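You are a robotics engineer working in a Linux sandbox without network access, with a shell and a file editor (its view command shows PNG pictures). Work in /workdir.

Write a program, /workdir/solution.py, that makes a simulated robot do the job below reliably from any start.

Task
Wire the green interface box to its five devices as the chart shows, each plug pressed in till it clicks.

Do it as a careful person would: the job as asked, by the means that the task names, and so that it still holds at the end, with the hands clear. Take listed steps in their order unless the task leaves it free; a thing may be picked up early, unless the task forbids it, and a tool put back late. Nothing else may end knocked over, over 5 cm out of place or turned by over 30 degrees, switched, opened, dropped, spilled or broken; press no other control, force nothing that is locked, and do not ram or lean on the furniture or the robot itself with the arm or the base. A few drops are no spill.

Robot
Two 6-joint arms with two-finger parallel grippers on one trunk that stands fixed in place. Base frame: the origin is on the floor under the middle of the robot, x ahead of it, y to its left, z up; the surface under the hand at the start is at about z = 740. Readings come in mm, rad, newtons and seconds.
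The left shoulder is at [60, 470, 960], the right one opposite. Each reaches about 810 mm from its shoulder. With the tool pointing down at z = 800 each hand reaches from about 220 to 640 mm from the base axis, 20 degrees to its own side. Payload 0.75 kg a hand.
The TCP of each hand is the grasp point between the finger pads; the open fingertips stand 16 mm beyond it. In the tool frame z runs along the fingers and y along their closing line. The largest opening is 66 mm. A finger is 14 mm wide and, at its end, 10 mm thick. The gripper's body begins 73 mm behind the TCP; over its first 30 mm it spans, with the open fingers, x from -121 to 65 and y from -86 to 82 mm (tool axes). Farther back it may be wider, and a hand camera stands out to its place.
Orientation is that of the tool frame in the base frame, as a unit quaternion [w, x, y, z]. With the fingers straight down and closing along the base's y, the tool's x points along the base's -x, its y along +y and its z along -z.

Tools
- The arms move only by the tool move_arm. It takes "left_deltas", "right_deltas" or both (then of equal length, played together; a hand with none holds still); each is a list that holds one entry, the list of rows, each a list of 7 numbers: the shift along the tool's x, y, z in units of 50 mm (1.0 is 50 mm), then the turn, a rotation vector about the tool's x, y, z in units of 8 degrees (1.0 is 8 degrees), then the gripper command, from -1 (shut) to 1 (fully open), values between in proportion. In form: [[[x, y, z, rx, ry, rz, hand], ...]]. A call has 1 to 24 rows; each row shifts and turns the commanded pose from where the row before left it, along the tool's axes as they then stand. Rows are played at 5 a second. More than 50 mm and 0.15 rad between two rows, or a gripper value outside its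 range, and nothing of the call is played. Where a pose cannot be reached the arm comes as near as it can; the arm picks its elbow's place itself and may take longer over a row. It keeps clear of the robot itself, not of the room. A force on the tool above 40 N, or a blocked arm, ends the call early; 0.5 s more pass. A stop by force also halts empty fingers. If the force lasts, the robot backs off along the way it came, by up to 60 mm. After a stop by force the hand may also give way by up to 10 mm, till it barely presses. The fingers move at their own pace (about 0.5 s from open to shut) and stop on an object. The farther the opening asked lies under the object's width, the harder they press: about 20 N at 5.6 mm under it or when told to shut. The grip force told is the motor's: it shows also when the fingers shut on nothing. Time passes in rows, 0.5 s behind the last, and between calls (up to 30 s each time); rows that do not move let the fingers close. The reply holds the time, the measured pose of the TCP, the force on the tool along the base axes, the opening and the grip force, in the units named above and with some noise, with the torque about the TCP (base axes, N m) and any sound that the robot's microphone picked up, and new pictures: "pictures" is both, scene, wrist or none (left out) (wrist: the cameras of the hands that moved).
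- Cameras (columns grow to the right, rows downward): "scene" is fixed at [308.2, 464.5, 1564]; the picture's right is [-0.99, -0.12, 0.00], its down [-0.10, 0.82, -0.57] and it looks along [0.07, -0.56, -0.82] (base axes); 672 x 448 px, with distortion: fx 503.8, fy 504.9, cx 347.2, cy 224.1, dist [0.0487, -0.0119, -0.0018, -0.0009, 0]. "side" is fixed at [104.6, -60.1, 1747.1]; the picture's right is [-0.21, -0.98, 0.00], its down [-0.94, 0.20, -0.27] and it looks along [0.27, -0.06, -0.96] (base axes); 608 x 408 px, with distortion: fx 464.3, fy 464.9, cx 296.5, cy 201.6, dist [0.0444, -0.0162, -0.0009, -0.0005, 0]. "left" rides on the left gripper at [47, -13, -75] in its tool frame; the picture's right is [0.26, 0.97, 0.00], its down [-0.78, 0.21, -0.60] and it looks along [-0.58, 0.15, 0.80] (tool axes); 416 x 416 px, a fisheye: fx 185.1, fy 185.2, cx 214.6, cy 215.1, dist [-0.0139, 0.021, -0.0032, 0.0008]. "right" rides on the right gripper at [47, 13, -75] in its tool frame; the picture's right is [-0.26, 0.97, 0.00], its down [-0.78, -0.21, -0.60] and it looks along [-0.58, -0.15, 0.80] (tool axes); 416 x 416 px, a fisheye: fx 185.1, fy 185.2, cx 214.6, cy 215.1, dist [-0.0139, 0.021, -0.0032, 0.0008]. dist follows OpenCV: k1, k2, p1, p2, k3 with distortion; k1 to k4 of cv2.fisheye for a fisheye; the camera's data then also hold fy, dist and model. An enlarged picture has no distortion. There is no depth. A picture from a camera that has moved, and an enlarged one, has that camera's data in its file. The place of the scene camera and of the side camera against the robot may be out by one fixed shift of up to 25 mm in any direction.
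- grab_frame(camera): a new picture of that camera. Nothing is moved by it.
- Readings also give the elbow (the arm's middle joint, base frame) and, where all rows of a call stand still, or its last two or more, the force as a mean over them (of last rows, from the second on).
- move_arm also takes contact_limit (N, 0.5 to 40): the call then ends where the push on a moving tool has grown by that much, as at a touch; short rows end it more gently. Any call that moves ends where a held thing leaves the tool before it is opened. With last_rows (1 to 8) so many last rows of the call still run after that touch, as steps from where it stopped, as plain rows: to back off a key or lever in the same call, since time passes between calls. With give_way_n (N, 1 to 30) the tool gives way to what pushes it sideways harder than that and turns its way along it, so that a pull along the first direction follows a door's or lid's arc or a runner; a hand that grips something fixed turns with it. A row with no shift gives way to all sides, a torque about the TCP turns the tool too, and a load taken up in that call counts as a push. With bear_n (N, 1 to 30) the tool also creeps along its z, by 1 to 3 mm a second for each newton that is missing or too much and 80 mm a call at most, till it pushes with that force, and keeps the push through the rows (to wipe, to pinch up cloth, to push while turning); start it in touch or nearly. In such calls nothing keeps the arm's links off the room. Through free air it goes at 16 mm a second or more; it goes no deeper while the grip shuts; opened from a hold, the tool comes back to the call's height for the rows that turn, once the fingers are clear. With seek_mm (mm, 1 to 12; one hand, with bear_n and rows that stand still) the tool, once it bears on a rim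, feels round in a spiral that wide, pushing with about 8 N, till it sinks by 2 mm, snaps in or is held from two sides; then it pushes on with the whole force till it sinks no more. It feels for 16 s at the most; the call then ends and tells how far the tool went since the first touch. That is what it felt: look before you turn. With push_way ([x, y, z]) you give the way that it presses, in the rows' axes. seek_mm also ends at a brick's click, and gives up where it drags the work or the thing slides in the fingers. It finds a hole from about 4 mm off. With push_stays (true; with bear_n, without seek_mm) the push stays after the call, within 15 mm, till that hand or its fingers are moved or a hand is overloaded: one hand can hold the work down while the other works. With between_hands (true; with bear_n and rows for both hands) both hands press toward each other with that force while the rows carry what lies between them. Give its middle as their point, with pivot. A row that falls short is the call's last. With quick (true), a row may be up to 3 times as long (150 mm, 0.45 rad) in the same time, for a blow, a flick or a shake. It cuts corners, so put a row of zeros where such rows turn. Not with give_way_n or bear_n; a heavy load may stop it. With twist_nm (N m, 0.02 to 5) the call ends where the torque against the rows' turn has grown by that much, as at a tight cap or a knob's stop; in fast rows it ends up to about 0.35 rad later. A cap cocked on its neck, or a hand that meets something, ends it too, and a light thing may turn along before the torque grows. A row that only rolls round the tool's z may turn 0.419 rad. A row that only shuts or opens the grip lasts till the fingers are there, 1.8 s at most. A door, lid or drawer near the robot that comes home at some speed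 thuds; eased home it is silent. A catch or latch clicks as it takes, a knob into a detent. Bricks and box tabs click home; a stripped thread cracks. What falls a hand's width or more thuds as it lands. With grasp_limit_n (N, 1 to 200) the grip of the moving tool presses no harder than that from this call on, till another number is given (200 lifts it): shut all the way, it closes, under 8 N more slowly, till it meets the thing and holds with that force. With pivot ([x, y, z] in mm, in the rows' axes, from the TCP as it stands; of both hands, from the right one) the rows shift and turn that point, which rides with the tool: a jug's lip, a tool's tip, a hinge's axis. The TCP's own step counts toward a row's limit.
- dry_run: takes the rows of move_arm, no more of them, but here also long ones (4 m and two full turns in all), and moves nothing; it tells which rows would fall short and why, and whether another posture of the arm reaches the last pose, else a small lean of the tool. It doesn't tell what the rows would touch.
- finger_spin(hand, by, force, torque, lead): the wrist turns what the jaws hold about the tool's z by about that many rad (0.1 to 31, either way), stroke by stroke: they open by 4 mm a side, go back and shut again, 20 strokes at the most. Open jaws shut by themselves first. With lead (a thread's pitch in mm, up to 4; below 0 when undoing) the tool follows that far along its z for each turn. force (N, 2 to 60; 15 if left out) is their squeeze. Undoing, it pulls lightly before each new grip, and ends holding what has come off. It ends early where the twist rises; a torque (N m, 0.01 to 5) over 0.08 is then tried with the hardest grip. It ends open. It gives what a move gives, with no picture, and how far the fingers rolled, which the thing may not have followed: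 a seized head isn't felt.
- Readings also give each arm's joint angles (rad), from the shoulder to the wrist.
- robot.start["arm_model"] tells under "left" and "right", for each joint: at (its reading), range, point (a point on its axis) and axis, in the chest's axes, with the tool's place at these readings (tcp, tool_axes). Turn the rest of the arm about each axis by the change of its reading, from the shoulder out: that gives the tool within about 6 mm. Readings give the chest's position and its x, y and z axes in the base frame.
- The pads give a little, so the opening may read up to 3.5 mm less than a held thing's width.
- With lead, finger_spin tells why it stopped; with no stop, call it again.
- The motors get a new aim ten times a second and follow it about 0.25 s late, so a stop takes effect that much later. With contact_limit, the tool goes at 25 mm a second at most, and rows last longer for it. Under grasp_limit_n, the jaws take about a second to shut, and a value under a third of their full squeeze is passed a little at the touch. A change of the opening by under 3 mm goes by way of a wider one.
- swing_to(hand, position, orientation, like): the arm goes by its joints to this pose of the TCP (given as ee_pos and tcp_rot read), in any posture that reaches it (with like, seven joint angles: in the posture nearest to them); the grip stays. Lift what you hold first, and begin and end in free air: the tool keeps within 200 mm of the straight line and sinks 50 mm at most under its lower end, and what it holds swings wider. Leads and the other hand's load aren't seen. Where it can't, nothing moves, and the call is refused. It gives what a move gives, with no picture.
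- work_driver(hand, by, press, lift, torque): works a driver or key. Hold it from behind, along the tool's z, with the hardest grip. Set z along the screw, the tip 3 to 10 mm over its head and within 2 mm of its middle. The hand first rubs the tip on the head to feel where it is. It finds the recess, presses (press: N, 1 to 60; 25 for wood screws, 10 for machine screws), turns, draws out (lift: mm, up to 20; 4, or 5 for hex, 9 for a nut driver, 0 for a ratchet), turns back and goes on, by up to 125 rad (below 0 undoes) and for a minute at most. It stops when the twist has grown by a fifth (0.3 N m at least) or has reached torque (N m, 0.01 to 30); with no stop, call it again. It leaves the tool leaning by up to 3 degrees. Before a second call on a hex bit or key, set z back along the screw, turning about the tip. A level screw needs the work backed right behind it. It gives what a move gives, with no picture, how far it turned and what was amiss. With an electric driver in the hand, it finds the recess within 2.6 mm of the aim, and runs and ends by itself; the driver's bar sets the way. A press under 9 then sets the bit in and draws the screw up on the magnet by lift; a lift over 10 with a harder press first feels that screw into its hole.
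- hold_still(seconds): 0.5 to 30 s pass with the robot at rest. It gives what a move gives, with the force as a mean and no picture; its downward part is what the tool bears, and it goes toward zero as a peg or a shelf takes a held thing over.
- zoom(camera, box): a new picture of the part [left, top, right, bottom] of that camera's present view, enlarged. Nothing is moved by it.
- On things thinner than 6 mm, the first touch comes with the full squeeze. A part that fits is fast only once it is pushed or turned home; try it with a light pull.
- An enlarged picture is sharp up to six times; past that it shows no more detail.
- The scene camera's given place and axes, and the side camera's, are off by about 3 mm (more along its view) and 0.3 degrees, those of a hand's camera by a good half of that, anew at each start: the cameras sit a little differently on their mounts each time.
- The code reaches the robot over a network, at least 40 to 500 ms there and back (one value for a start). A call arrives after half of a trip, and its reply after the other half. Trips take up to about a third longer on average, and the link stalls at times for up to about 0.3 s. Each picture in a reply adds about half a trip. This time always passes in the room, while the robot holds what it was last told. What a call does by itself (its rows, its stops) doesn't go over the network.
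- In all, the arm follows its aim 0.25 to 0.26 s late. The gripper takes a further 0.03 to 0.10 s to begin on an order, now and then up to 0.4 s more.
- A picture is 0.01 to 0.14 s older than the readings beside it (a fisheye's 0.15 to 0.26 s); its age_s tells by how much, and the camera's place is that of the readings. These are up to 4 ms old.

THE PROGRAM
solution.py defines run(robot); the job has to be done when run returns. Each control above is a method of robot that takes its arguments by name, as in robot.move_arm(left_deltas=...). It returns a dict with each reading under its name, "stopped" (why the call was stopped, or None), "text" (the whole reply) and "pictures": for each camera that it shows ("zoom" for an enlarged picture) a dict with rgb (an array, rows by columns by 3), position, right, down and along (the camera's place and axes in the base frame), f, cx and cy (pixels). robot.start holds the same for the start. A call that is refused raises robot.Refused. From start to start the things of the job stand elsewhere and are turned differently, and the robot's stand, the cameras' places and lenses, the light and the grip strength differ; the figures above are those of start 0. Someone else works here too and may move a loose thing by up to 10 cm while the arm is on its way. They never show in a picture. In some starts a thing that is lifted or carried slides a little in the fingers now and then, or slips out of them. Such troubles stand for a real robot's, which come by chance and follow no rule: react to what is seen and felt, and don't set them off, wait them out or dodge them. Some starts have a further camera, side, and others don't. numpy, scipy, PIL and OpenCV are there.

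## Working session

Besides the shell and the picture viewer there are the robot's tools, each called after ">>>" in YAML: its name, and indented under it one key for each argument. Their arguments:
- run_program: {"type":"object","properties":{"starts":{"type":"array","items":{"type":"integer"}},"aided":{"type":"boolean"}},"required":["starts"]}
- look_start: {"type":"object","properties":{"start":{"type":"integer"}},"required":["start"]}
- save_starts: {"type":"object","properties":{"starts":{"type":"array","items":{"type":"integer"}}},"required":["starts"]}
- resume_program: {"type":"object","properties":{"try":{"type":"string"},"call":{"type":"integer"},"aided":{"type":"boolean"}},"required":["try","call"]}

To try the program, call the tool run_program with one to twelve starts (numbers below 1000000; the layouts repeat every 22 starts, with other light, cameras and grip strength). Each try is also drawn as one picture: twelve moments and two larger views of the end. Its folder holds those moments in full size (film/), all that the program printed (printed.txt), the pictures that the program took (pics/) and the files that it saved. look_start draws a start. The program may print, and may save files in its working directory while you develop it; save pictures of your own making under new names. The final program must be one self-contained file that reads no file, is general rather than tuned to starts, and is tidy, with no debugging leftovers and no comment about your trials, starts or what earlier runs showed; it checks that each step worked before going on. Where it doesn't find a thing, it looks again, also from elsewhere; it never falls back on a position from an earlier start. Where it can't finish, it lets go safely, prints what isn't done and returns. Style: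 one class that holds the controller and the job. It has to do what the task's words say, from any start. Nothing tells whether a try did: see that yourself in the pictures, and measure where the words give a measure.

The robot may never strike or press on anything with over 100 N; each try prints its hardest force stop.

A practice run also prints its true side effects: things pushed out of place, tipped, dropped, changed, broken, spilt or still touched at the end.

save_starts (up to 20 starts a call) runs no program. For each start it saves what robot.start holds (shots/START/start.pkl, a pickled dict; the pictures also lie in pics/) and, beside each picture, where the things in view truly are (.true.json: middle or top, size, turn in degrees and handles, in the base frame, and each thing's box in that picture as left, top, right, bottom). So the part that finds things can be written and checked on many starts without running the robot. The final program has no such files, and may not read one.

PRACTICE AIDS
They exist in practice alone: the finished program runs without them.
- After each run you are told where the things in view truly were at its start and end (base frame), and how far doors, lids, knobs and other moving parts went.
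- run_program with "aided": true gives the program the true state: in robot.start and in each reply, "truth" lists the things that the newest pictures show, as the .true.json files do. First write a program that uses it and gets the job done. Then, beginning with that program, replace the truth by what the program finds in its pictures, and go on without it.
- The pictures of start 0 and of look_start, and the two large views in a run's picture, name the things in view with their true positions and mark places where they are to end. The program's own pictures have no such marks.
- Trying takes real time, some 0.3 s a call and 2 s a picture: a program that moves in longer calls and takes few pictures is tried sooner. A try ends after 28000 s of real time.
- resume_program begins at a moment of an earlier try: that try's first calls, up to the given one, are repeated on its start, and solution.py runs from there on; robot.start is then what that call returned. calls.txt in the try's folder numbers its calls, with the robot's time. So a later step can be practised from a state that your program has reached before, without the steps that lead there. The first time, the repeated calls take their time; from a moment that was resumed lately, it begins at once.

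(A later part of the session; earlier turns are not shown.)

```bash
cd /workdir && sed -n 1,420p solution.py
```

```text
"""Wire the green interface box to its five devices as the chart shows.

Each plug is taken off the bench with the fingers leaning toward its tip, so that the hand's camera
sees the nose. It is turned upright, led into its socket by sight and pressed till it clicks.
Lengths are in mm and angles in rad; a pose is a 4 x 4 matrix in the base frame.
"""
from contextlib import suppress
from itertools import combinations, permutations, product
from operator import itemgetter

import cv2
import numpy as np
from numpy.linalg import inv, norm
from scipy.optimize import least_squares
from scipy.spatial.distance import cdist
from scipy.spatial.transform import Rotation

BENCH = 740.0
UP = np.array([0.0, 0.0, 1.0])
SIDE = {'left': 1, 'right': -1}
DEG = np.pi / 180
cost_of = itemgetter(0)

# The arms. Joint vectors leave out the readings' third entry, which never moves.
JOINT_LOW = np.array([-3.054, -1.815, 0.035, -3.054, -1.833, -3.054])
JOINT_HIGH = np.array([3.054, 1.222, 3.107, 3.054, 2.199, 3.054])
STIFFNESS = np.array([140, 230, 200, 45, 130, 20]) * 1e3    # N mm / rad
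DEAD_BAND = np.array([10, 26, 15, 8, 4, 12]) * 1e-3         # command lost to friction at a reversal
ZERO_ERROR = np.array([0.8, 0.6, 0.6, 3, 2.5, 3.5]) * DEG   # how far a joint's reading may be out
LEVER = np.array([600, 600, 450, 150, 220, 40])             # rough travel of a held plug per rad
STAND_FRONT = 173.0                                         # the arms keep their hands ahead of this x
TOUCH_FORCE = 6.5                                           # N; friction alone shows less on the way down
HAND_OUTLINE = np.array(                                    # finger roots, rail, camera and housing, tool frame
    [(x, y, z) for x in (-16, 0, 16) for y, z in ((30, -25), (-30, -25), (40, -45), (-40, -45))]
    + [(x, y, -73) for x in (-22, 0, 22) for y in np.linspace(-86, 86, 13)]
    + [(x, y, z) for x, z in ((45, -73), (65, -73), (-60, -80), (-80, -80), (-100, -84), (-121, -88))
       for y in (-22, 0, 22)])

# A plug: distances from the tip and radii. A socket: a metal ring round a dark hole.
NOSE_END, COLLAR_END, BODY_END, TAIL_END = 11.2, 22.2, 42.5, 53.0
NOSE_RADIUS, COLLAR_RADIUS, BODY_RADIUS, TAIL_RADIUS = 4.15, 7.5, 7.35, 4.2
GRIP_AT = 33.0
PAD_REACH = 10.5                                # how far beyond the TCP the axis of a held plug lies
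TILTS_TO_PLUG = (27, 21)                        # degrees that the fingers slant toward the tip
TILTS_TO_MOVE = (27, 18, 9, 0, -9, -18, -27)
WALL_LEAN = 20                                  # degrees of side lean that put a finger flat against a wall
CLICKS = ('snap', 'click')
HOME_DEPTH = 9.0                                # a nose that is seen this deep is past the socket's catch
RING_RADIUS, HOLE_RADIUS, RING_HEIGHT = 10.9, 4.6, 2.8
LEAD_SPAN = 550.0                               # from one plug's tip to where the other is gripped, laid out
ARCH_SPAN = 433.0                               # the same with one end plugged in; laid shorter, the plug springs off
ARCH_HEIGHT = 145.0                             # the rise of a lead with both ends plugged in
PORT_PITCH = 44.0
BOX_FRONT, BOX_BACK, BOX_END = 58, 34, 119      # from the middle port to the walls
PORTS = [f'port {number}' for number in range(1, 6)]
SOCKET_HEIGHT = {'gas valve': 65, 'wire sensor': 50, 'flow switch': 55, 'crash sensor': 51,
                 'warning lamp': 37, **dict.fromkeys(PORTS, 59)}

SIGN_COLOUR = {'gas valve': 'black', 'wire sensor': 'blue', 'flow switch': 'white', 'crash sensor': 'red',
               'warning lamp': 'orange'}
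HUE = {'red': (0, 16), 'orange': (33, 12), 'yellow': (55, 18), 'green': (135, 32), 'blue': (218, 32)}
TINT = {'red': (1, -.5, -.5), 'yellow': (.5, .5, -1), 'blue': (-.8, -.2, 1), 'green': (-.7, 1, -.3),
        'black': (-.33, -.33, -.33)}


# ---------------------------------------------------------------- geometry

def unit(v):
    return np.asarray(v, float) / max(norm(v), 1e-9)


def flat(v):
    return np.array([v[0], v[1], 0.0])


def across(v, axis):
    """The part of a vector that is square to an axis."""
    return v - axis * (v @ axis)


def heading(angle):
    return np.array([np.cos(angle), np.sin(angle), 0.0])


def angle_between(a, b):
    return np.arctan2(norm(np.cross(a, b)), np.dot(a, b))


def ramp(value, zero, one):
    return np.clip((value - zero) / (one - zero), 0, 1)


def rotation(vector):
    return Rotation.from_rotvec(vector).as_matrix()


def rotation_vector(matrix):
    return Rotation.from_matrix(matrix).as_rotvec()


def align(a, b):
    """The smallest rotation that turns direction a into direction b."""
    return rotation(unit(np.cross(a, b)) * angle_between(a, b))


def about_y(angle):
    c, s = np.cos(angle), np.sin(angle)
    return np.array([[c, 0, s], [0, 1, 0], [-s, 0, c]])


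def about_z(angle):
    c, s = np.cos(angle), np.sin(angle)
    return np.array([[c, -s, 0], [s, c, 0], [0, 0, 1]])


def pose(turn, position):
    out = np.eye(4)
    out[:3, :3], out[:3, 3] = turn, position
    return out


def shifted(frame, shift):
    return pose(frame[:3, :3], frame[:3, 3] + shift)


def place(frame, points):
    return points @ frame[:3, :3].T + frame[:3, 3]


def facing(yaw, dip):
    """Tool axes with the fingers pointing `dip` below the level heading `yaw`, the camera beneath."""
    return about_z(yaw) @ about_y(np.pi / 2 + dip)


def gap_to_box(points, sockets):
    """How far points are from the box as seen from above; below zero within it."""
    row, offsets = unit(flat(sockets[PORTS[0]] - sockets[PORTS[-1]])), points - sockets['port 3']
    behind = offsets @ np.cross(row, UP)
    return np.max([-behind - BOX_FRONT, behind - BOX_BACK, abs(offsets @ row) - BOX_END], 0)


def usual_hold(tilt):
    """The tip and the axis, in tool axes, of a plug that was taken with the fingers so tilted."""
    axis = np.array([np.cos(tilt), 0, np.sin(tilt)])
    return GRIP_AT * axis + PAD_REACH * UP, axis


def tilt_of(held):
    return np.arctan2(held[1][2], held[1][0])


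def forward(hand, q):
    sign = -SIDE[hand]
    swivel = about_z(sign * q[0])
    forearm = swivel @ about_y(q[1] + q[2])
    wrist = [60, 470 * SIDE[hand], 960] + swivel @ about_y(q[1]) @ [60, 0, 300] + 300 * forearm[:, 2]
    tool = forearm @ about_z(sign * q[3]) @ about_y(q[4]) @ about_z(sign * q[5])
    return pose(tool, wrist + 199.7 * tool[:, 2])


def postures(hand, tool):
    """Joint angles for a tool pose, with the wrist bent either way. Too far, the arm is stretched."""
    sign = -SIDE[hand]
    wrist = tool[:3, 3] - 199.7 * tool[:3, 2] - [60, 470 * SIDE[hand], 960]
    upper, crank = np.hypot(60, 300), np.arctan2(60, 300)
    bend = np.arccos(np.clip((wrist @ wrist - upper ** 2 - 300 ** 2) / (600 * upper), -1, 1))
    swivel = np.arctan2(wrist[1], wrist[0])
    lean = np.arctan2(norm(wrist[:2]), wrist[2]) - np.arctan2(300 * np.sin(bend), upper + 300 * np.cos(bend))
    m = (about_z(swivel) @ about_y(lean + bend)).T @ tool[:3, :3]
    return [np.array([sign * swivel, lean - crank, bend + crank, sign * np.arctan2(way * m[1, 2], way * m[0, 2]),
                      way * np.arccos(np.clip(m[2, 2], -1, 1)), sign * np.arctan2(way * m[2, 1], -way * m[2, 0])])
            for way in (1, -1)]


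def posture_near(hand, tool, q):
    return min(postures(hand, tool), key=lambda other: abs(other - q).sum())


def yaw_of(tool):
    """The heading of a tool that stands as `facing` gives it."""
    return np.arctan2(-tool[0, 1], tool[1, 1])


def jacobian(hand, q):
    """Travel of the TCP per rad of each joint, 3 x 6."""
    here = forward(hand, q)[:3, 3]
    return np.array([(forward(hand, q + step)[:3, 3] - here) / 1e-4 for step in np.eye(6) * 1e-4]).T


# ---------------------------------------------------------------- finding things in a picture

def project(picture, points):
    rays = points - picture['position']
    x, y, z = rays @ picture['right'], rays @ picture['down'], rays @ picture['along']
    k = picture.get('dist')
    if picture.get('model') == 'fisheye':
        radius = np.hypot(x, y) + 1e-9
        angle = np.arctan2(radius, z)
        scale = angle * np.polyval([*k[::-1], 1], angle ** 2) / radius
    elif k is not None:
        scale = np.polyval([k[1], k[0], 1], (x * x + y * y) / z ** 2) / z
    else:
        scale = 1 / z
    return np.stack([picture['cx'] + picture['f'] * x * scale,
                     picture['cy'] + picture.get('fy', picture['f']) * y * scale], -1)


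def camera_pose(picture):
    axes = np.array([picture['right'], picture['down'], picture['along']]).T
    return pose(Rotation.from_matrix(axes).as_matrix(), picture['position'])


def taken_from(picture, camera):
    """The same picture with its camera at another pose."""
    return dict(picture, right=camera[:3, 0], down=camera[:3, 1], along=camera[:3, 2], position=camera[:3, 3])


def sample(image, pixels):
    maps = pixels.astype(np.float32).reshape(-1, pixels.shape[-2], 2)
    values = cv2.remap(image, maps[..., 0], maps[..., 1], cv2.INTER_LINEAR, borderMode=cv2.BORDER_REPLICATE)
    return values.reshape(pixels.shape[:-1] + image.shape[2:])


def inside(picture, pixels):
    rows, columns = picture['rgb'].shape[:2]
    return ((pixels > 1) & (pixels < [columns - 2, rows - 2])).all(-1)


def onto_level(eye, point, height):
    """Where the line of sight through a point meets a level plane."""
    return eye + (point - eye) * (height - eye[2]) / (point[2] - eye[2])


def view_of(picture, points):
    """The colours at a grid of points, and which of them are in view."""
    pixels, rays = project(picture, points), points - picture['position']
    seen = (rays @ picture['along'] > 0.47 * norm(rays, axis=2)) & inside(picture, pixels)
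    return sample(picture['rgb'].astype(np.float32), pixels), seen


def top_view(picture, centre, half, step):
    """A level patch as if seen from above: its points, their colours and which are in view."""
    xs, ys = (centre[i] + np.arange(-half[i], half[i], step) for i in (0, 1))
    points = np.stack(np.broadcast_arrays(xs[:, None], ys[None], centre[2]), -1)
    return points, *view_of(picture, points)


def grey_of(pixels):
    """The colour of the pale, dull background, against which all other colours are judged."""
    level = pixels.mean(1)
    pale = pixels[(level >= 0.6 * np.percentile(level, 90)) & (pixels.min(1) >= 0.6 * pixels.max(1))]
    return np.median(pale if len(pale) else pixels, 0)


def colour_maps(image, grey):
    """For each colour name, how well each pixel bears it out (0 to 1)."""
    relative = ((image + 4) / (grey + 4)).astype(np.float32)
    hue, saturation, value = np.moveaxis(cv2.cvtColor(relative, cv2.COLOR_RGB2HSV), 2, 0)
    vivid = ramp(saturation, 0.2, 0.45) * ramp(value, 0.15, 0.3)
    maps = {name: vivid * ramp(abs((hue - middle + 180) % 360 - 180), 1.3 * width, 0.8 * width)
            for name, (middle, width) in HUE.items()}
    maps['black'] = ramp(value, 0.72, 0.45) * np.maximum(ramp(saturation, 0.5, 0.3), ramp(value, 0.3, 0.15))
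    maps['dark'] = ramp(value, 0.85, 0.5) * np.maximum(ramp(saturation, 0.6, 0.4), ramp(value, 0.35, 0.2))
    maps['white'] = ramp(value, 0.7, 0.95) * ramp(saturation, 0.4, 0.25)
    return maps


def peaks(score, apart, least):
    """Indices of the local maxima of a map, best first."""
    top = (score >= cv2.dilate(score, np.ones((2 * apart + 1,) * 2))) & (score > least)
    return sorted(zip(*np.nonzero(top)), key=lambda index: -score[index])


def round_about(image, radius, count=8):
    """Copies of an image, each holding the values at one spot on a circle round every pixel."""
    turns = np.arange(count) * 2 * np.pi / count
    return np.array([np.roll(image, (round(radius * np.cos(t)), round(radius * np.sin(t))), (0, 1)) for t in turns])


def ring_map(image, seen):
    """How much each pixel of a top view (1 mm a pixel) looks like the hole of a free socket."""
    grey = cv2.GaussianBlur(image.mean(2), (0, 0), 1.0)
    ring = np.sort(round_about(grey, 7.7, 12), 0)
    even = ramp(ring[1] / (ring[-2] + 1), 0.35, 0.7)
    hole = np.maximum(grey, round_about(grey, 2).mean(0))
    return np.maximum(ring[1] - hole, 0) / (ring[1] + 30) * even * round_about(seen, 10).all(0)


def find_sockets(picture, centre, half):
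    """The free sockets in a picture, told apart by what surrounds them: name -> (score, place)."""
    points, image, seen = top_view(picture, centre, half, 1.0)
    if seen.sum() < 1000:
        return {}
    score, maps = ring_map(image, seen), colour_maps(image, grey_of(image[seen]))
    rings = peaks(score, 10, 0.2)[:25]
    rim = {name: np.sort(round_about(maps[name], 14, 12), 0)[3:].mean(0) for name in ('red', 'blue', 'black', 'white')}
    pale = [ring for ring in rings if rim['white'][ring] > 0.5]
    found = dict(zip(PORTS, port_row(pale, score)))

    def area(values, ring, ahead, aside):
        row, column = ring
        return values[max(row + ahead[0], 0):row + ahead[1], max(column - aside, 0):column + aside].sum()

    brass = np.maximum(maps['orange'], maps['yellow'])
    for ring in rings:
        dome = area(maps['orange'], ring, (10, 100), 70) > 500
        looks = {'crash sensor': rim['red'][ring], 'wire sensor': rim['blue'][ring],
                 'warning lamp' if dome else 'gas valve': rim['black'][ring]}
        name = max(looks, key=looks.get)
        if looks[name] > 0.4 and (name != 'gas valve' or area(brass, ring, (-60, 25), 35) > 15):
            found.setdefault(name, ring)
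    for ring in pale:
        apart = abs(np.array(list(found.values())).reshape(-1, 2) - ring)
        in_row = ((apart[:, 0] < 22) & (apart[:, 1] < 140)).any() and (apart.max(1) > 60).all()
        if in_row and score[ring] > 0.28 and area(brass, ring, (-60, 0), 35) > 15:
            found.setdefault('flow switch', ring)
    return {name: (score[ring], onto_level(picture['position'], points[ring], BENCH + SOCKET_HEIGHT[name]))
            for name, ring in found.items()}


def find_socket_again(picture, name, row, plugged):
    """Likely places of one socket, judged also by the pattern it forms with its neighbours.

    row: the expected places of those sockets; plugged: the colours of the plugs that sit in some.
    """
    reach, middle, eye = 55, row[name], picture['position']
    _, image, seen = top_view(picture, middle, (130, 250), 1.0)
    if seen.sum() < 1000:
        return []
    rings, maps = ring_map(image, seen), colour_maps(image, grey_of(image[seen]))
    seen = round_about(seen, 10).all(0)

    def around(values, point):
        spot = (onto_level(eye, point, middle[2]) - middle)[:2] + [130, 250]
        return cv2.getRectSubPix(values.astype(np.float32), (2 * reach,) * 2, tuple(spot[::-1] - 0.5))

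    rays = top_view(picture, middle, (reach, reach), 1.0)[0] - eye
    nearest = eye + rays * (rays @ (middle - eye) / (rays ** 2).sum(2))[..., None]
    own = around(rings, middle)
    total = np.minimum(own, 0.4) * 2.5 - (norm(nearest - middle, axis=2) / 25) ** 2
    for other, point in row.items():
        if other in plugged:
            point, evidence = point + 20 * UP, cv2.blur(maps[plugged[other]], (9, 9))
        else:
            evidence = np.minimum(rings, 0.4) * 2.5
        if other != name:
            total += around((cv2.dilate(evidence, np.ones((13, 13))) - 0.4) * seen, point)
    spots = sorted(peaks(own, 4, 0.08), key=lambda spot: -total[spot] - own[spot])
    return [nearest[spot] for spot in spots if total[spot] > total[spots[0]] - 0.8][:3]


def port_row(rings, score):
    """The five evenly spaced rings that stand out best, from left to right as the robot sees them."""
    best, best_score = [], 0
    for first in rings:
        for last in rings:
            span = np.subtract(last, first)
            if abs(norm(span) / (4 * PORT_PITCH) - 1) < 0.2 and span[1] < -abs(span[0]):
                slots = first + np.outer(np.arange(5) / 4, span)
                gaps = norm(slots[:, None] - np.array(rings), axis=2)
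                row = [rings[i] for i in gaps.argmin(1)]
                weakest = min(score[ring] for ring in row)
                if gaps.min(1).max() < 6 and weakest > best_score:
                    best, best_score = row, weakest
    return best


def find_plugs(picture, colours, centre, half, step=1.5, sockets=None):
    """Plugs lying at about the height of `centre`: colour -> [(score, tip, direction)], best first.

    Given the sockets, the box and the shadow along its walls count as background.
    """
    points, image, seen = top_view(picture, centre, half, step)
    found = {colour: [] for colour in colours}
    if seen.sum() < 500:
        return found
    maps = colour_maps(image, grey_of(image[seen]))
    maps['yellow'] = np.maximum(maps['yellow'], 0.7 * maps['orange'])
    gap = gap_to_box(points, sockets) if sockets else np.inf
    pad = int(45 / step)
    turns = np.arange(0, 360, 7.5) * DEG
    cos, sin = np.cos(turns) / step, np.sin(turns) / step

    def padded(values):
        return np.pad(cv2.GaussianBlur((values * seen).astype(np.float32), (0, 0), 1.2 / step), pad)

    def at(values, spots):
        return np.mean([values[pad + rows[:, None] + np.rint(s * cos - t * sin).astype(int),
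                               pad + columns[:, None] + np.rint(s * sin + t * cos).astype(int)] for s, t in spots], 0)

    dark = padded(maps['dark'] * (gap > 0))
    for colour in colours:
        body, other = padded(maps[colour] * (gap > -2)), padded(np.maximum(1 - maps[colour], gap < 5))
        rows, columns = np.nonzero(cv2.blur(maps[colour] * seen, (int(12 / step),) * 2) > 0.6)
        if not len(rows):
            continue
        collar = [(16, -3), (16, 0), (16, 3)]
        score = (at(body, [(s, t) for s in (-9, -3, 3, 8) for t in (-4.5, 0, 4.5)])
                 * np.minimum(*(at(other, [(s, t) for s in (-12, -4, 4, 11)]) for t in (12, -12)))
                 * at(other, collar) * (1 - 0.5 * at(dark, collar))
                 * (0.25 + 0.75 * at(dark, [(25, 0), (27, 0), (29, 0)]))
                 * (1 - 0.6 * at(dark, [(39, 0), (28, 10), (28, -10)]))
                 * (0.5 + 0.5 * at(body, [(-15, 0), (-24, 0)])))
        best = score.max(1)
        while best.max() > 0.15 and len(found[colour]) < 4:
            i = best.argmax()
            direction = heading(turns[score[i].argmax()])
            found[colour].append((float(best[i]), points[rows[i], columns[i]] + 32.5 * direction, direction))
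            best[np.hypot(rows - rows[i], columns - columns[i]) * step < 25] = 0
    return found


def trace_lead(pictures, colour, start, end, reach):
    """The smoothest line between two points that keeps to a lead's colour, and how well that shows along it."""
    line, offsets = np.linspace(start, end, int(norm(end - start) / 1.5) + 2), np.arange(-reach, reach + 1.0)
    line[:, 2] = BENCH + 4
    grid = line[:, None] + np.outer(offsets, unit(np.cross(UP, end - start)))
    evidence, closest = np.zeros(grid.shape[:2]), np.full(grid.shape[:2], np.inf)
    for picture in pictures:
        image, seen = view_of(picture, grid)
```

```bash
cd /workdir && sed -n 420,820p solution.py
```

```text
        image, seen = view_of(picture, grid)
        distance = np.where(seen, norm(line - picture['position'], axis=1)[:, None], np.inf)
        if (distance < closest).any():
            values = cv2.blur(colour_maps(image, grey_of(image[seen]))[colour], (3, 1))
            evidence, closest = np.where(distance < closest, values, evidence), np.minimum(distance, closest)
    pinned, bending = (offsets / 6) ** 2, 0.08 * (offsets[:, None] - offsets) ** 2
    total, sources = -pinned, []
    for row in evidence:
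        sources.append((total - bending).argmax(1))
        total = (total - bending).max(1) + row
    path = [(total - pinned).argmax()]
    for source in sources[:0:-1]:
        path.append(source[path[-1]])
    chosen = np.arange(len(line)), path[::-1]
    return grid[chosen], evidence[chosen]


def gaps_to(points, others):
    """For each point, how far it is from the nearest of the others, seen from above."""
    return cdist(points[:, :2], others[:, :2]).min(1)


def read_chart(picture, centre):
    """The chart's rows from the top down as (colour of the line, device at its end); none if they are unclear."""
    slant = np.array([np.sin(0.4), 0, np.cos(0.4)])
    heights, widths = np.arange(180, -240, -1.5), np.arange(420, -420, -1.5)
    image, seen = view_of(picture, centre + heights[:, None, None] * slant + np.outer(widths, [0, 1, 0]))
    maps, lines = colour_maps(image, grey_of(image[seen])), {}
    for colour in TINT:
        mask = ((maps[colour] > 0.4) & seen).astype(np.uint8)
        thick = cv2.dilate(cv2.erode(mask, np.ones((13, 3))), np.ones((17, 5)))
        count, labels = cv2.connectedComponents(cv2.morphologyEx(mask * (1 - thick), cv2.MORPH_OPEN, np.ones((1, 15))))
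        lines[colour] = []
        for label in range(1, count):
            rows, columns = np.nonzero(labels == label)
            if 50 < np.ptp(columns) < 150:
                lines[colour].append((columns.min(), columns.max(), rows[columns > columns.max() - 8].mean()))
    best, best_score = [], 0.4
    for choice in product(*lines.values()):
        starts, ends, rows = np.array(sorted(choice, key=itemgetter(2))).T
        steps = np.diff(rows)
        if steps.min() > max(0.75 * steps.max(), 15) and max(np.ptp(np.diff(starts)), np.ptp(np.diff(ends))) < 25:
            colours = sorted(lines, key=lambda colour: dict(zip(lines, choice))[colour][2])
            signs = [{device: cv2.getRectSubPix(maps[colour], (7, 7), (end + 10, row)).mean()
                      for device, colour in SIGN_COLOUR.items()} for end, row in zip(ends, rows)]
            for devices in permutations(SIGN_COLOUR):
                score = min(sign[device] for sign, device in zip(signs, devices))
                if score > best_score:
                    best, best_score = list(zip(colours, devices)), score
    return best


# ---------------------------------------------------------------- measuring things by their edges
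# An outline is (points, tangents, tints): a tint is the colour change expected across the edge,
# toward its left, or zeros where any change will do.

def seen_from(axis, toward):
    """Two directions across an axis, the first one facing the viewer."""
    front = unit(across(toward, axis))
    return front, np.cross(axis, front)


def arc(centre, front, side, radius, turns, tint):
    turns = np.asarray(turns)[:, None]
    return (centre + radius * (front * np.cos(turns) + side * np.sin(turns)),
            side * np.cos(turns) - front * np.sin(turns), np.tile(tint, (len(turns), 1)))


def plug_outline(tip, axis, eye, colour):
    tint, dark, anything = np.array(TINT[colour]), np.array(TINT['black']), np.zeros(3)
    front, side = seen_from(axis, eye - tip)
    parts = []
    for start, end, r0, r1, count, key in ((1.5, NOSE_END - 1.5, NOSE_RADIUS, NOSE_RADIUS, 10, dark),
                                           (NOSE_END + 1, COLLAR_END - 1, COLLAR_RADIUS, COLLAR_RADIUS, 6, anything),
                                           (COLLAR_END + 2, BODY_END - 1, BODY_RADIUS, BODY_RADIUS, 8, tint),
                                           (BODY_END, TAIL_END, BODY_RADIUS, TAIL_RADIUS, 6, tint)):
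        share = (np.arange(count)[:, None] + 0.5) / count
        near = np.clip((r0 + (r1 - r0) * ((tip - eye) @ axis - start) / (end - start)) / ((eye - tip) @ front), -.9, .9)
        for way in (1, -1):
            out = front * near + way * side * np.sqrt(1 - near ** 2)
            line = out * (r1 - r0) - axis * (end - start)
            parts.append((tip - start * axis + r0 * out + share * line,
                          np.tile(way * unit(line), (count, 1)), np.tile(key, (count, 1))))
    for at, radius, turns, key in ((0, NOSE_RADIUS - 0.7, np.linspace(-1.1, 1.1, 6), dark),
                                   (NOSE_END, COLLAR_RADIUS - 0.3, np.linspace(-.45, .45, 6), -dark),
                                   (NOSE_END, COLLAR_RADIUS - 0.3, [-1.15, -.95, -.75, .75, .95, 1.15], anything),
                                   (COLLAR_END, COLLAR_RADIUS, np.linspace(-1.2, 1.2, 14), tint),
                                   (TAIL_END, TAIL_RADIUS, np.linspace(-1.1, 1.1, 4), anything)):
        parts.append(arc(tip - at * axis, front, side, radius, turns, key))
    return [np.vstack(column) for column in zip(*parts)]


def ring_outline(centre, normal, eye):
    front, side = seen_from(normal, eye - centre)
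    turns, anything = np.arange(40) * np.pi / 20, np.zeros(3)
    parts = [arc(centre, front, side, RING_RADIUS, turns, anything),
             arc(centre, front, side, HOLE_RADIUS, turns[::2], anything),
             arc(centre - RING_HEIGHT * normal, front, side, RING_RADIUS, np.linspace(-1.3, 1.3, 14), anything)]
    return [np.vstack(column) for column in zip(*parts)]


def behind_plug(points, eye, tip, axis):
    """Which points a plug hides from the eye."""
    along = np.arange(0, TAIL_END, 1.5)
    balls = tip - np.outer(along, axis) - eye
    rays = (points - eye) / norm(points - eye, axis=1, keepdims=True)
    depth = rays @ balls.T
    gap = np.sqrt(np.maximum((balls ** 2).sum(1) - depth ** 2, 0))
    radius = np.where(along < NOSE_END + 3, NOSE_RADIUS, COLLAR_RADIUS) + 0.7
    return ((gap < radius) & (along > 1) & (depth < norm(points - eye, axis=1)[:, None] + 3)).any(1)


def edge_strength(picture, pixels, normals, tints, blur):
    cache = picture.setdefault('gradients', {})
    if blur not in cache:
        tone = cv2.GaussianBlur(np.sqrt(picture['rgb'].astype(np.float32) + 12), (0, 0), blur)
        cache[blur] = [cv2.Sobel(tone, cv2.CV_32F, i, 1 - i, borderType=cv2.BORDER_REPLICATE)
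                       * (2.5 * np.hypot(blur, 0.7) / 8) for i in (1, 0)]
    gx, gy = (sample(gradient, pixels) for gradient in cache[blur])
    nx, ny = normals[:, :1].astype(np.float32), normals[:, 1:].astype(np.float32)
    normal, along = gx * nx + gy * ny, gx * ny - gy * nx
    size = np.sqrt((normal ** 2).mean(-1))
    squareness = size ** 2 / (size ** 2 + 2 * (along ** 2).mean(-1) + 1e-6)
    strength = np.where(tints.any(1), (normal * tints.astype(np.float32)).sum(-1), size)
    return np.maximum(strength, 0) * squareness * inside(picture, pixels)


def linearised(picture, outline, x):
    """An outline in the picture: pixels, normals, tangents, tints, and pixels per unit of x."""
    points, tangents, tints = outline(x)
    pixels = project(picture, points)
    tangents = project(picture, points + 0.2 * tangents) - pixels
    tangents /= norm(tangents, axis=1, keepdims=True) + 1e-9
    slopes = np.stack([(project(picture, outline(x + step)[0]) - pixels) / 0.01 for step in np.eye(len(x)) * 0.01])
    return pixels, np.c_[-tangents[:, 1], tangents[:, 0]], tangents, tints, slopes


def rough_fits(picture, outline, spread, keep=4):
    """A few distinct guesses for the outline's parameters, by a random search from coarse to fine."""
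    random = np.random.default_rng(0)
    pixels, normals, _, tints, slopes = linearised(picture, outline, 0 * spread)
    outward = (slopes * normals).sum(2)
    metric = outward @ outward.T / len(pixels)
    guesses = random.normal(size=(3000, len(spread))) * spread
    for blur in (4, 2, 1.2):
        if blur < 4:
            scatter = inv(metric / (1.2 * blur) ** 2 + np.diag((0.6 * spread) ** -2))
            noise = random.multivariate_normal(0 * spread, scatter, 39 * len(guesses))
            guesses = np.vstack([guesses, np.repeat(guesses, 39, 0) + noise])
        strength = edge_strength(picture, pixels + np.tensordot(guesses, slopes, 1), normals, tints, blur)
        score = (strength / (strength + 0.5)).mean(1) - 0.004 * ((guesses / spread) ** 2).sum(1)
        guesses = guesses[np.argsort(-score)[:40]]
    kept = []
    for guess in guesses:
        if len(kept) < keep and all((guess - other) @ metric @ (guess - other) > 4 for other in kept):
            kept.append(guess)
    return kept


def refined_fit(picture, outline, x, spread):
    """Draw an outline onto the nearest edges. Gives its parameters and the share of it borne out."""
    for reach in (4, 3, 2, 2):
        pixels, normals, tangents, tints, slopes = linearised(picture, outline, x)
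        slopes, offsets = (slopes * normals).sum(2).T, np.arange(-reach - 0.5, reach + 0.6, 0.5)
        profile = sum(edge_strength(picture, pixels + normals * offsets[:, None, None] + k * tangents,
                                    normals, tints, 0.9) for k in (-1.5, 0, 1.5)).T / 3
        middle = profile[:, 1:-1]
        merit = ((middle >= profile[:, 2:]) & (middle > profile[:, :-2])) * np.sqrt(middle)
        best = (merit * np.exp(-0.5 * (offsets[1:-1] / (0.8 * reach)) ** 2)).argmax(1) + 1
        before, top, after = (profile[np.arange(len(best)), best + k] for k in (-1, 0, 1))
        hit = merit.max(1) > 0
        miss = offsets[best] + hit * 0.25 * (before - after) / np.minimum(before - 2 * top + after, -1e-6)
        trust, change = hit * ramp(top, 0.08, 0.55), 0 * x
        for scale in (0.6, 0.4, 0.3, 0.3):
            weight = trust / (1 + ((miss - slopes @ change) / (scale * reach)) ** 2) ** 2 / 0.5
            change = np.linalg.solve(slopes.T @ (slopes * weight[:, None]) + np.diag(spread ** -2),
                                     slopes.T @ (weight * miss) - x / spread ** 2)
        x = x + change
    return x, float(np.mean(trust * np.exp(-0.5 * ((miss - slopes @ change) / 0.8) ** 2)))


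def fit_shape(picture, shape, point, axis, spread, pivot=0.0, visible=None):
    """Refine the place and axis of a round shape. Gives both, and the quality of the fit (0 to 1).

    spread: how far off they may be: across the line of sight, along it, and in degrees toward the
    viewer and sideways. The shape is taken to turn about a point `pivot` back along its axis.
    """
    eye, middle = picture['position'], point - pivot * axis
    sight = unit(middle - eye)
    front, side = seen_from(axis, -sight)
    shifts, turns = np.array([side, np.cross(sight, side), sight]), np.array([front, side]) * DEG
    spread = np.array([spread[0], *spread], float)

    def state(x):
        new_axis = unit(axis + x[3:] @ turns)
        return middle + x[:3] @ shifts + pivot * new_axis, new_axis

    def outline(x):
        return [column[mask] for column in shape(*state(x), eye)]

    points = shape(point, axis, eye)[0]
    mask = inside(picture, project(picture, points)) & (visible(points) if visible else True)
    if mask.sum() < 20:
        return point, axis, 0.0
    fits = [refined_fit(picture, outline, guess, spread) for guess in rough_fits(picture, outline, spread)]
    x, quality = max(fits, key=lambda fit: fit[1] - 0.003 * ((fit[0] / spread) ** 2).sum())
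    return *state(x), quality


def fit_plug(picture, colour, tip, axis, spread, visible=None):
    return fit_shape(picture, lambda *view: plug_outline(*view, colour), tip, axis, spread, 26.0, visible)


def fit_ring(picture, centre, normal, spread, visible=None):
    return fit_shape(picture, ring_outline, centre, normal, spread, 0.0, visible)


# ---------------------------------------------------------------- the controller and the job

class Wiring:
    """Drives the two arms and wires the box. A step that fails raises RuntimeError and is tried again."""

    def __init__(self, robot):
        self.robot = robot
        self.state = robot.start
        self.aim = {hand: self.read_pose(hand) for hand in SIDE}
        self.opening = dict.fromkeys(SIDE, 66.0)
        self.lens = {hand: robot.start['pictures'][hand] for hand in SIDE}
        self.mount = {hand: inv(self.read_pose(hand)) @ camera_pose(self.lens[hand]) for hand in SIDE}
        self.zero = {hand: np.zeros(6) for hand in SIDE}        # true joint angles less their readings
        self.way = {hand: np.ones(6) for hand in SIDE}          # each joint's last direction
        self.lag = {hand: np.zeros(6) for hand in SIDE}         # and how far it then trailed its command
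        self.bias = {hand: [] for hand in SIDE}                 # how far off its hole an entered nose seemed
        self.hand = 'left'      # the hand at work
        self.parked = set()
        self.holds = {}         # hand -> (tip, axis) of the plug in it, in tool axes
        self.latched = False    # whether the plug at work is home
        self.sockets = {}       # name -> place
        self.leads = {}         # colour -> (port, device)
        self.loose = {}         # colour -> [(score, tip, direction)] as last seen
        self.courses = {}       # colour -> points along a lead that lies on the bench
        self.plugged = {}       # socket name -> colour
        self.setbacks = {}      # colour -> failed steps
        self.misses = []        # grasps that failed: (tip, hand, style)
        self.phantoms = []      # where a closer look showed no plug: (colour, tip)
        self.tried = []         # approaches that were used: (socket name, yaw)
        self.front = 0.0        # x up to which the bench is known to reach toward the robot

    @property
    def held(self):
        return self.holds[self.hand]

    # ------------------------------------------------------------ readings and pictures

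    def call(self, control, **arguments):
        try:
            reply = getattr(self.robot, control)(**arguments)
        except self.robot.Refused as refusal:
            raise RuntimeError(f'{control} was refused: {refusal}') from refusal
        if 'left_ee_pos' in reply:
            self.state = reply
        heard = [line for line in reply['text'].splitlines() if 'heard' in line]
        self.latched |= any(sound in line for line in heard for sound in CLICKS)
        return reply

    def read_pose(self, hand):
        w, x, y, z = self.state[f'{hand}_tcp_rot']
        return pose(Rotation.from_quat([x, y, z, w]).as_matrix(), self.state[f'{hand}_ee_pos'])

    def joints(self, hand, read=None):
        """The true joint angles that go with a pose as the robot reads it, by default the present one."""
        read = self.read_pose(hand) if read is None else read
        return posture_near(hand, read, np.delete(self.state[f'{hand}_joint angles'], 2)) + self.zero[hand]

    def command(self, hand):
        return self.joints(hand, self.aim[hand])

    def tool(self):
        return forward(self.hand, self.joints(self.hand))

    def held_plug(self, tool):
        """The tip and the axis of the held plug, in the base frame, with the tool at a pose."""
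        return place(tool, self.held[0]), tool[:3, :3] @ self.held[1]

    def gripping(self):
        return self.opening[self.hand] == 0 and 10 < self.state[f'{self.hand}_gripper_width'] < 17

    def take(self, control, **arguments):
        """A picture from the working hand, with the joint angles at which it was taken."""
        hand = self.hand
        picture, = self.call(control, camera=hand, **arguments)['pictures'].values()
        q = self.joints(hand, camera_pose(picture) @ inv(self.mount[hand]))
        return dict(taken_from(picture, forward(hand, q) @ self.mount[hand]), hand=hand, joints=q)

    def zoom(self, point, radius):
        """An enlarged picture of what lies round a point."""
        view = taken_from(self.lens[self.hand], self.tool() @ self.mount[self.hand])
        half = int(np.clip(view['f'] * radius / norm(point - view['position']), 34, 100))
        size = np.array(view['rgb'].shape[1::-1])
        column, row = np.clip(project(view, point), half, size - 1 - half).astype(int).tolist()
        return self.take('zoom', box=[column - half, row - half, column + half, row + half])

    # ------------------------------------------------------------ moving

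    def reach(self, hand, tools):
        """The postures along a short way, their least leeway, and the wrist's least bend."""
        first = postures(hand, tools[0])[0]
        stages = np.array([posture_near(hand, tool, first) for tool in tools])
        read = stages - self.zero[hand]
        nearest = min(place(forward(hand, q), HAND_OUTLINE)[:, 0].min() for q in read)
        room = min((read - JOINT_LOW).min(), (JOINT_HIGH - read).min(), read[:, 2].min() - 0.4,
                   1.6 - abs(stages - first).max(), (nearest - STAND_FRONT) / 100)
        return stages, room, read[:, 4].min()

    def move(self, hands, control, **arguments):
        self.parked -= set(hands)
        stopped = self.call(control, **arguments)['stopped']
        if stopped:
            self.aim.update({hand: self.read_pose(hand) for hand in hands})
            raise RuntimeError(f'the arm was {stopped}')

    def rows(self, hand, commands):
        """The rows that lead an arm's command through the given postures."""
        rows = []
        for q in commands:
            goal = forward(hand, q - self.zero[hand])
            step = inv(self.aim[hand]) @ goal
            turn = rotation_vector(step[:3, :3])
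            count = int(max(norm(step[:3, 3]) / 45, norm(turn) / 0.14)) + 1
            for i in range(count):
                shift = rotation(turn * i / count).T @ step[:3, 3] / count
                rows.append(np.r_[shift / 50, turn / count / (8 * DEG), self.opening[hand] / 33 - 1].tolist())
            self.aim[hand] = goal
        return rows

    def play(self, paths):
        """Play paths of postures, one for each hand that moves and all of one length, and come to rest."""
        rows = {f'{hand}_deltas': self.rows(hand, [*path, path[-1], path[-1]]) for hand, path in paths.items()}
        for first in range(0, max(map(len, rows.values())), 24):
            self.move(paths, 'move_arm', **{name: [part[first:first + 24]] for name, part in rows.items()})

    def fingers(self, opening):
        self.opening[self.hand] = opening
        self.play({self.hand: [self.command(self.hand)]})

    def note_lag(self, hand, before, want):
        """Note how far the joints that went the way they should trail their command."""
        q = self.joints(hand)
        moved = (q - before) * want * LEVER > 0.6
        self.way[hand] = np.where(moved, want, self.way[hand])
        self.lag[hand] = np.where(moved, self.command(hand) - q, self.lag[hand])

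    def use(self, hand):
        """Make this the working hand. The other one is parked unless it holds a plug."""
        other, = set(SIDE) - {hand}
        if other not in self.holds:
            self.park(other)
        self.hand = hand

    def park(self, hand):
        if hand not in self.parked:
            self.swing(hand, self.view_posture(hand, [270, 440 * SIDE[hand], 1070], 30))
            self.parked.add(hand)

    def snag(self, hand, corners):
        """The risk, from 0 to 2, that a way through some postures catches on the arch of a finished lead."""
        turns, arches = np.linspace(0, np.pi, 30)[:, None], [np.zeros((1, 3))]
        for colour, names in self.leads.items():
            if not self.free_ends(colour):
                a, b = (self.sockets[name] + (TAIL_END - NOSE_END) * UP for name in names)
                arches.append(a + (b - a) * (1 - np.cos(turns)) / 2 + ARCH_HEIGHT * np.sin(turns) * UP)
        gaps = np.array([cdist(place(forward(hand, q), HAND_OUTLINE), np.vstack(arches)).min()
                         for a, b in zip(corners, corners[1:]) for q in np.linspace(a, b, 15)])
        return ramp(gaps, 55, 0).max() + ramp(gaps, 55, 0).mean()

    def swing(self, hand, end):
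        """Go through free air to a posture, by a detour if the direct way runs close to a finished lead."""
        start = self.joints(hand)
        ways = [(self.snag(hand, [start, end]), [end])]
        for share, shift in product((1, 0.6, 0), ([-50, 0, 30], [-100, 0, 60], [0, 0, 100], [-70, 0, 130])):
            via = start + share * (end - start)
            (_, via), room, bend = self.reach(hand, (forward(hand, via), shifted(forward(hand, via), shift)))
            if ways[0][0] > 0.15 and room > 0.03 and bend > 0.12:
                ways.append((0.1 + norm(shift) / 1500 + self.snag(hand, [start, via, end]), [via, end]))
        for q in min(ways, key=cost_of)[1]:
            before, read = self.joints(hand), q - self.zero[hand]
            goal = forward(hand, read)
            x, y, z, w = Rotation.from_matrix(goal[:3, :3]).as_quat().tolist()
            self.move([hand], 'swing_to', hand=hand, position=goal[:3, 3].tolist(), orientation=[w, x, y, z],
                      like=np.insert(read, 2, 0).tolist())
            self.aim[hand] = goal
            self.call('hold_still', seconds=0.5)
            self.note_lag(hand, before, np.sign(q - before) * (abs(q - before) > 0.04))

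    def backed_off(self, hand, q):
        """The posture a little way behind another one, along the fingers."""
        tool = forward(hand, q)
        for back in (80, 40):
            stages, room, bend = self.reach(hand, (tool, shifted(tool, -back * tool[:3, 2])))
            if room > 0.03 and bend > 0.12:
                return stages[-1]
```

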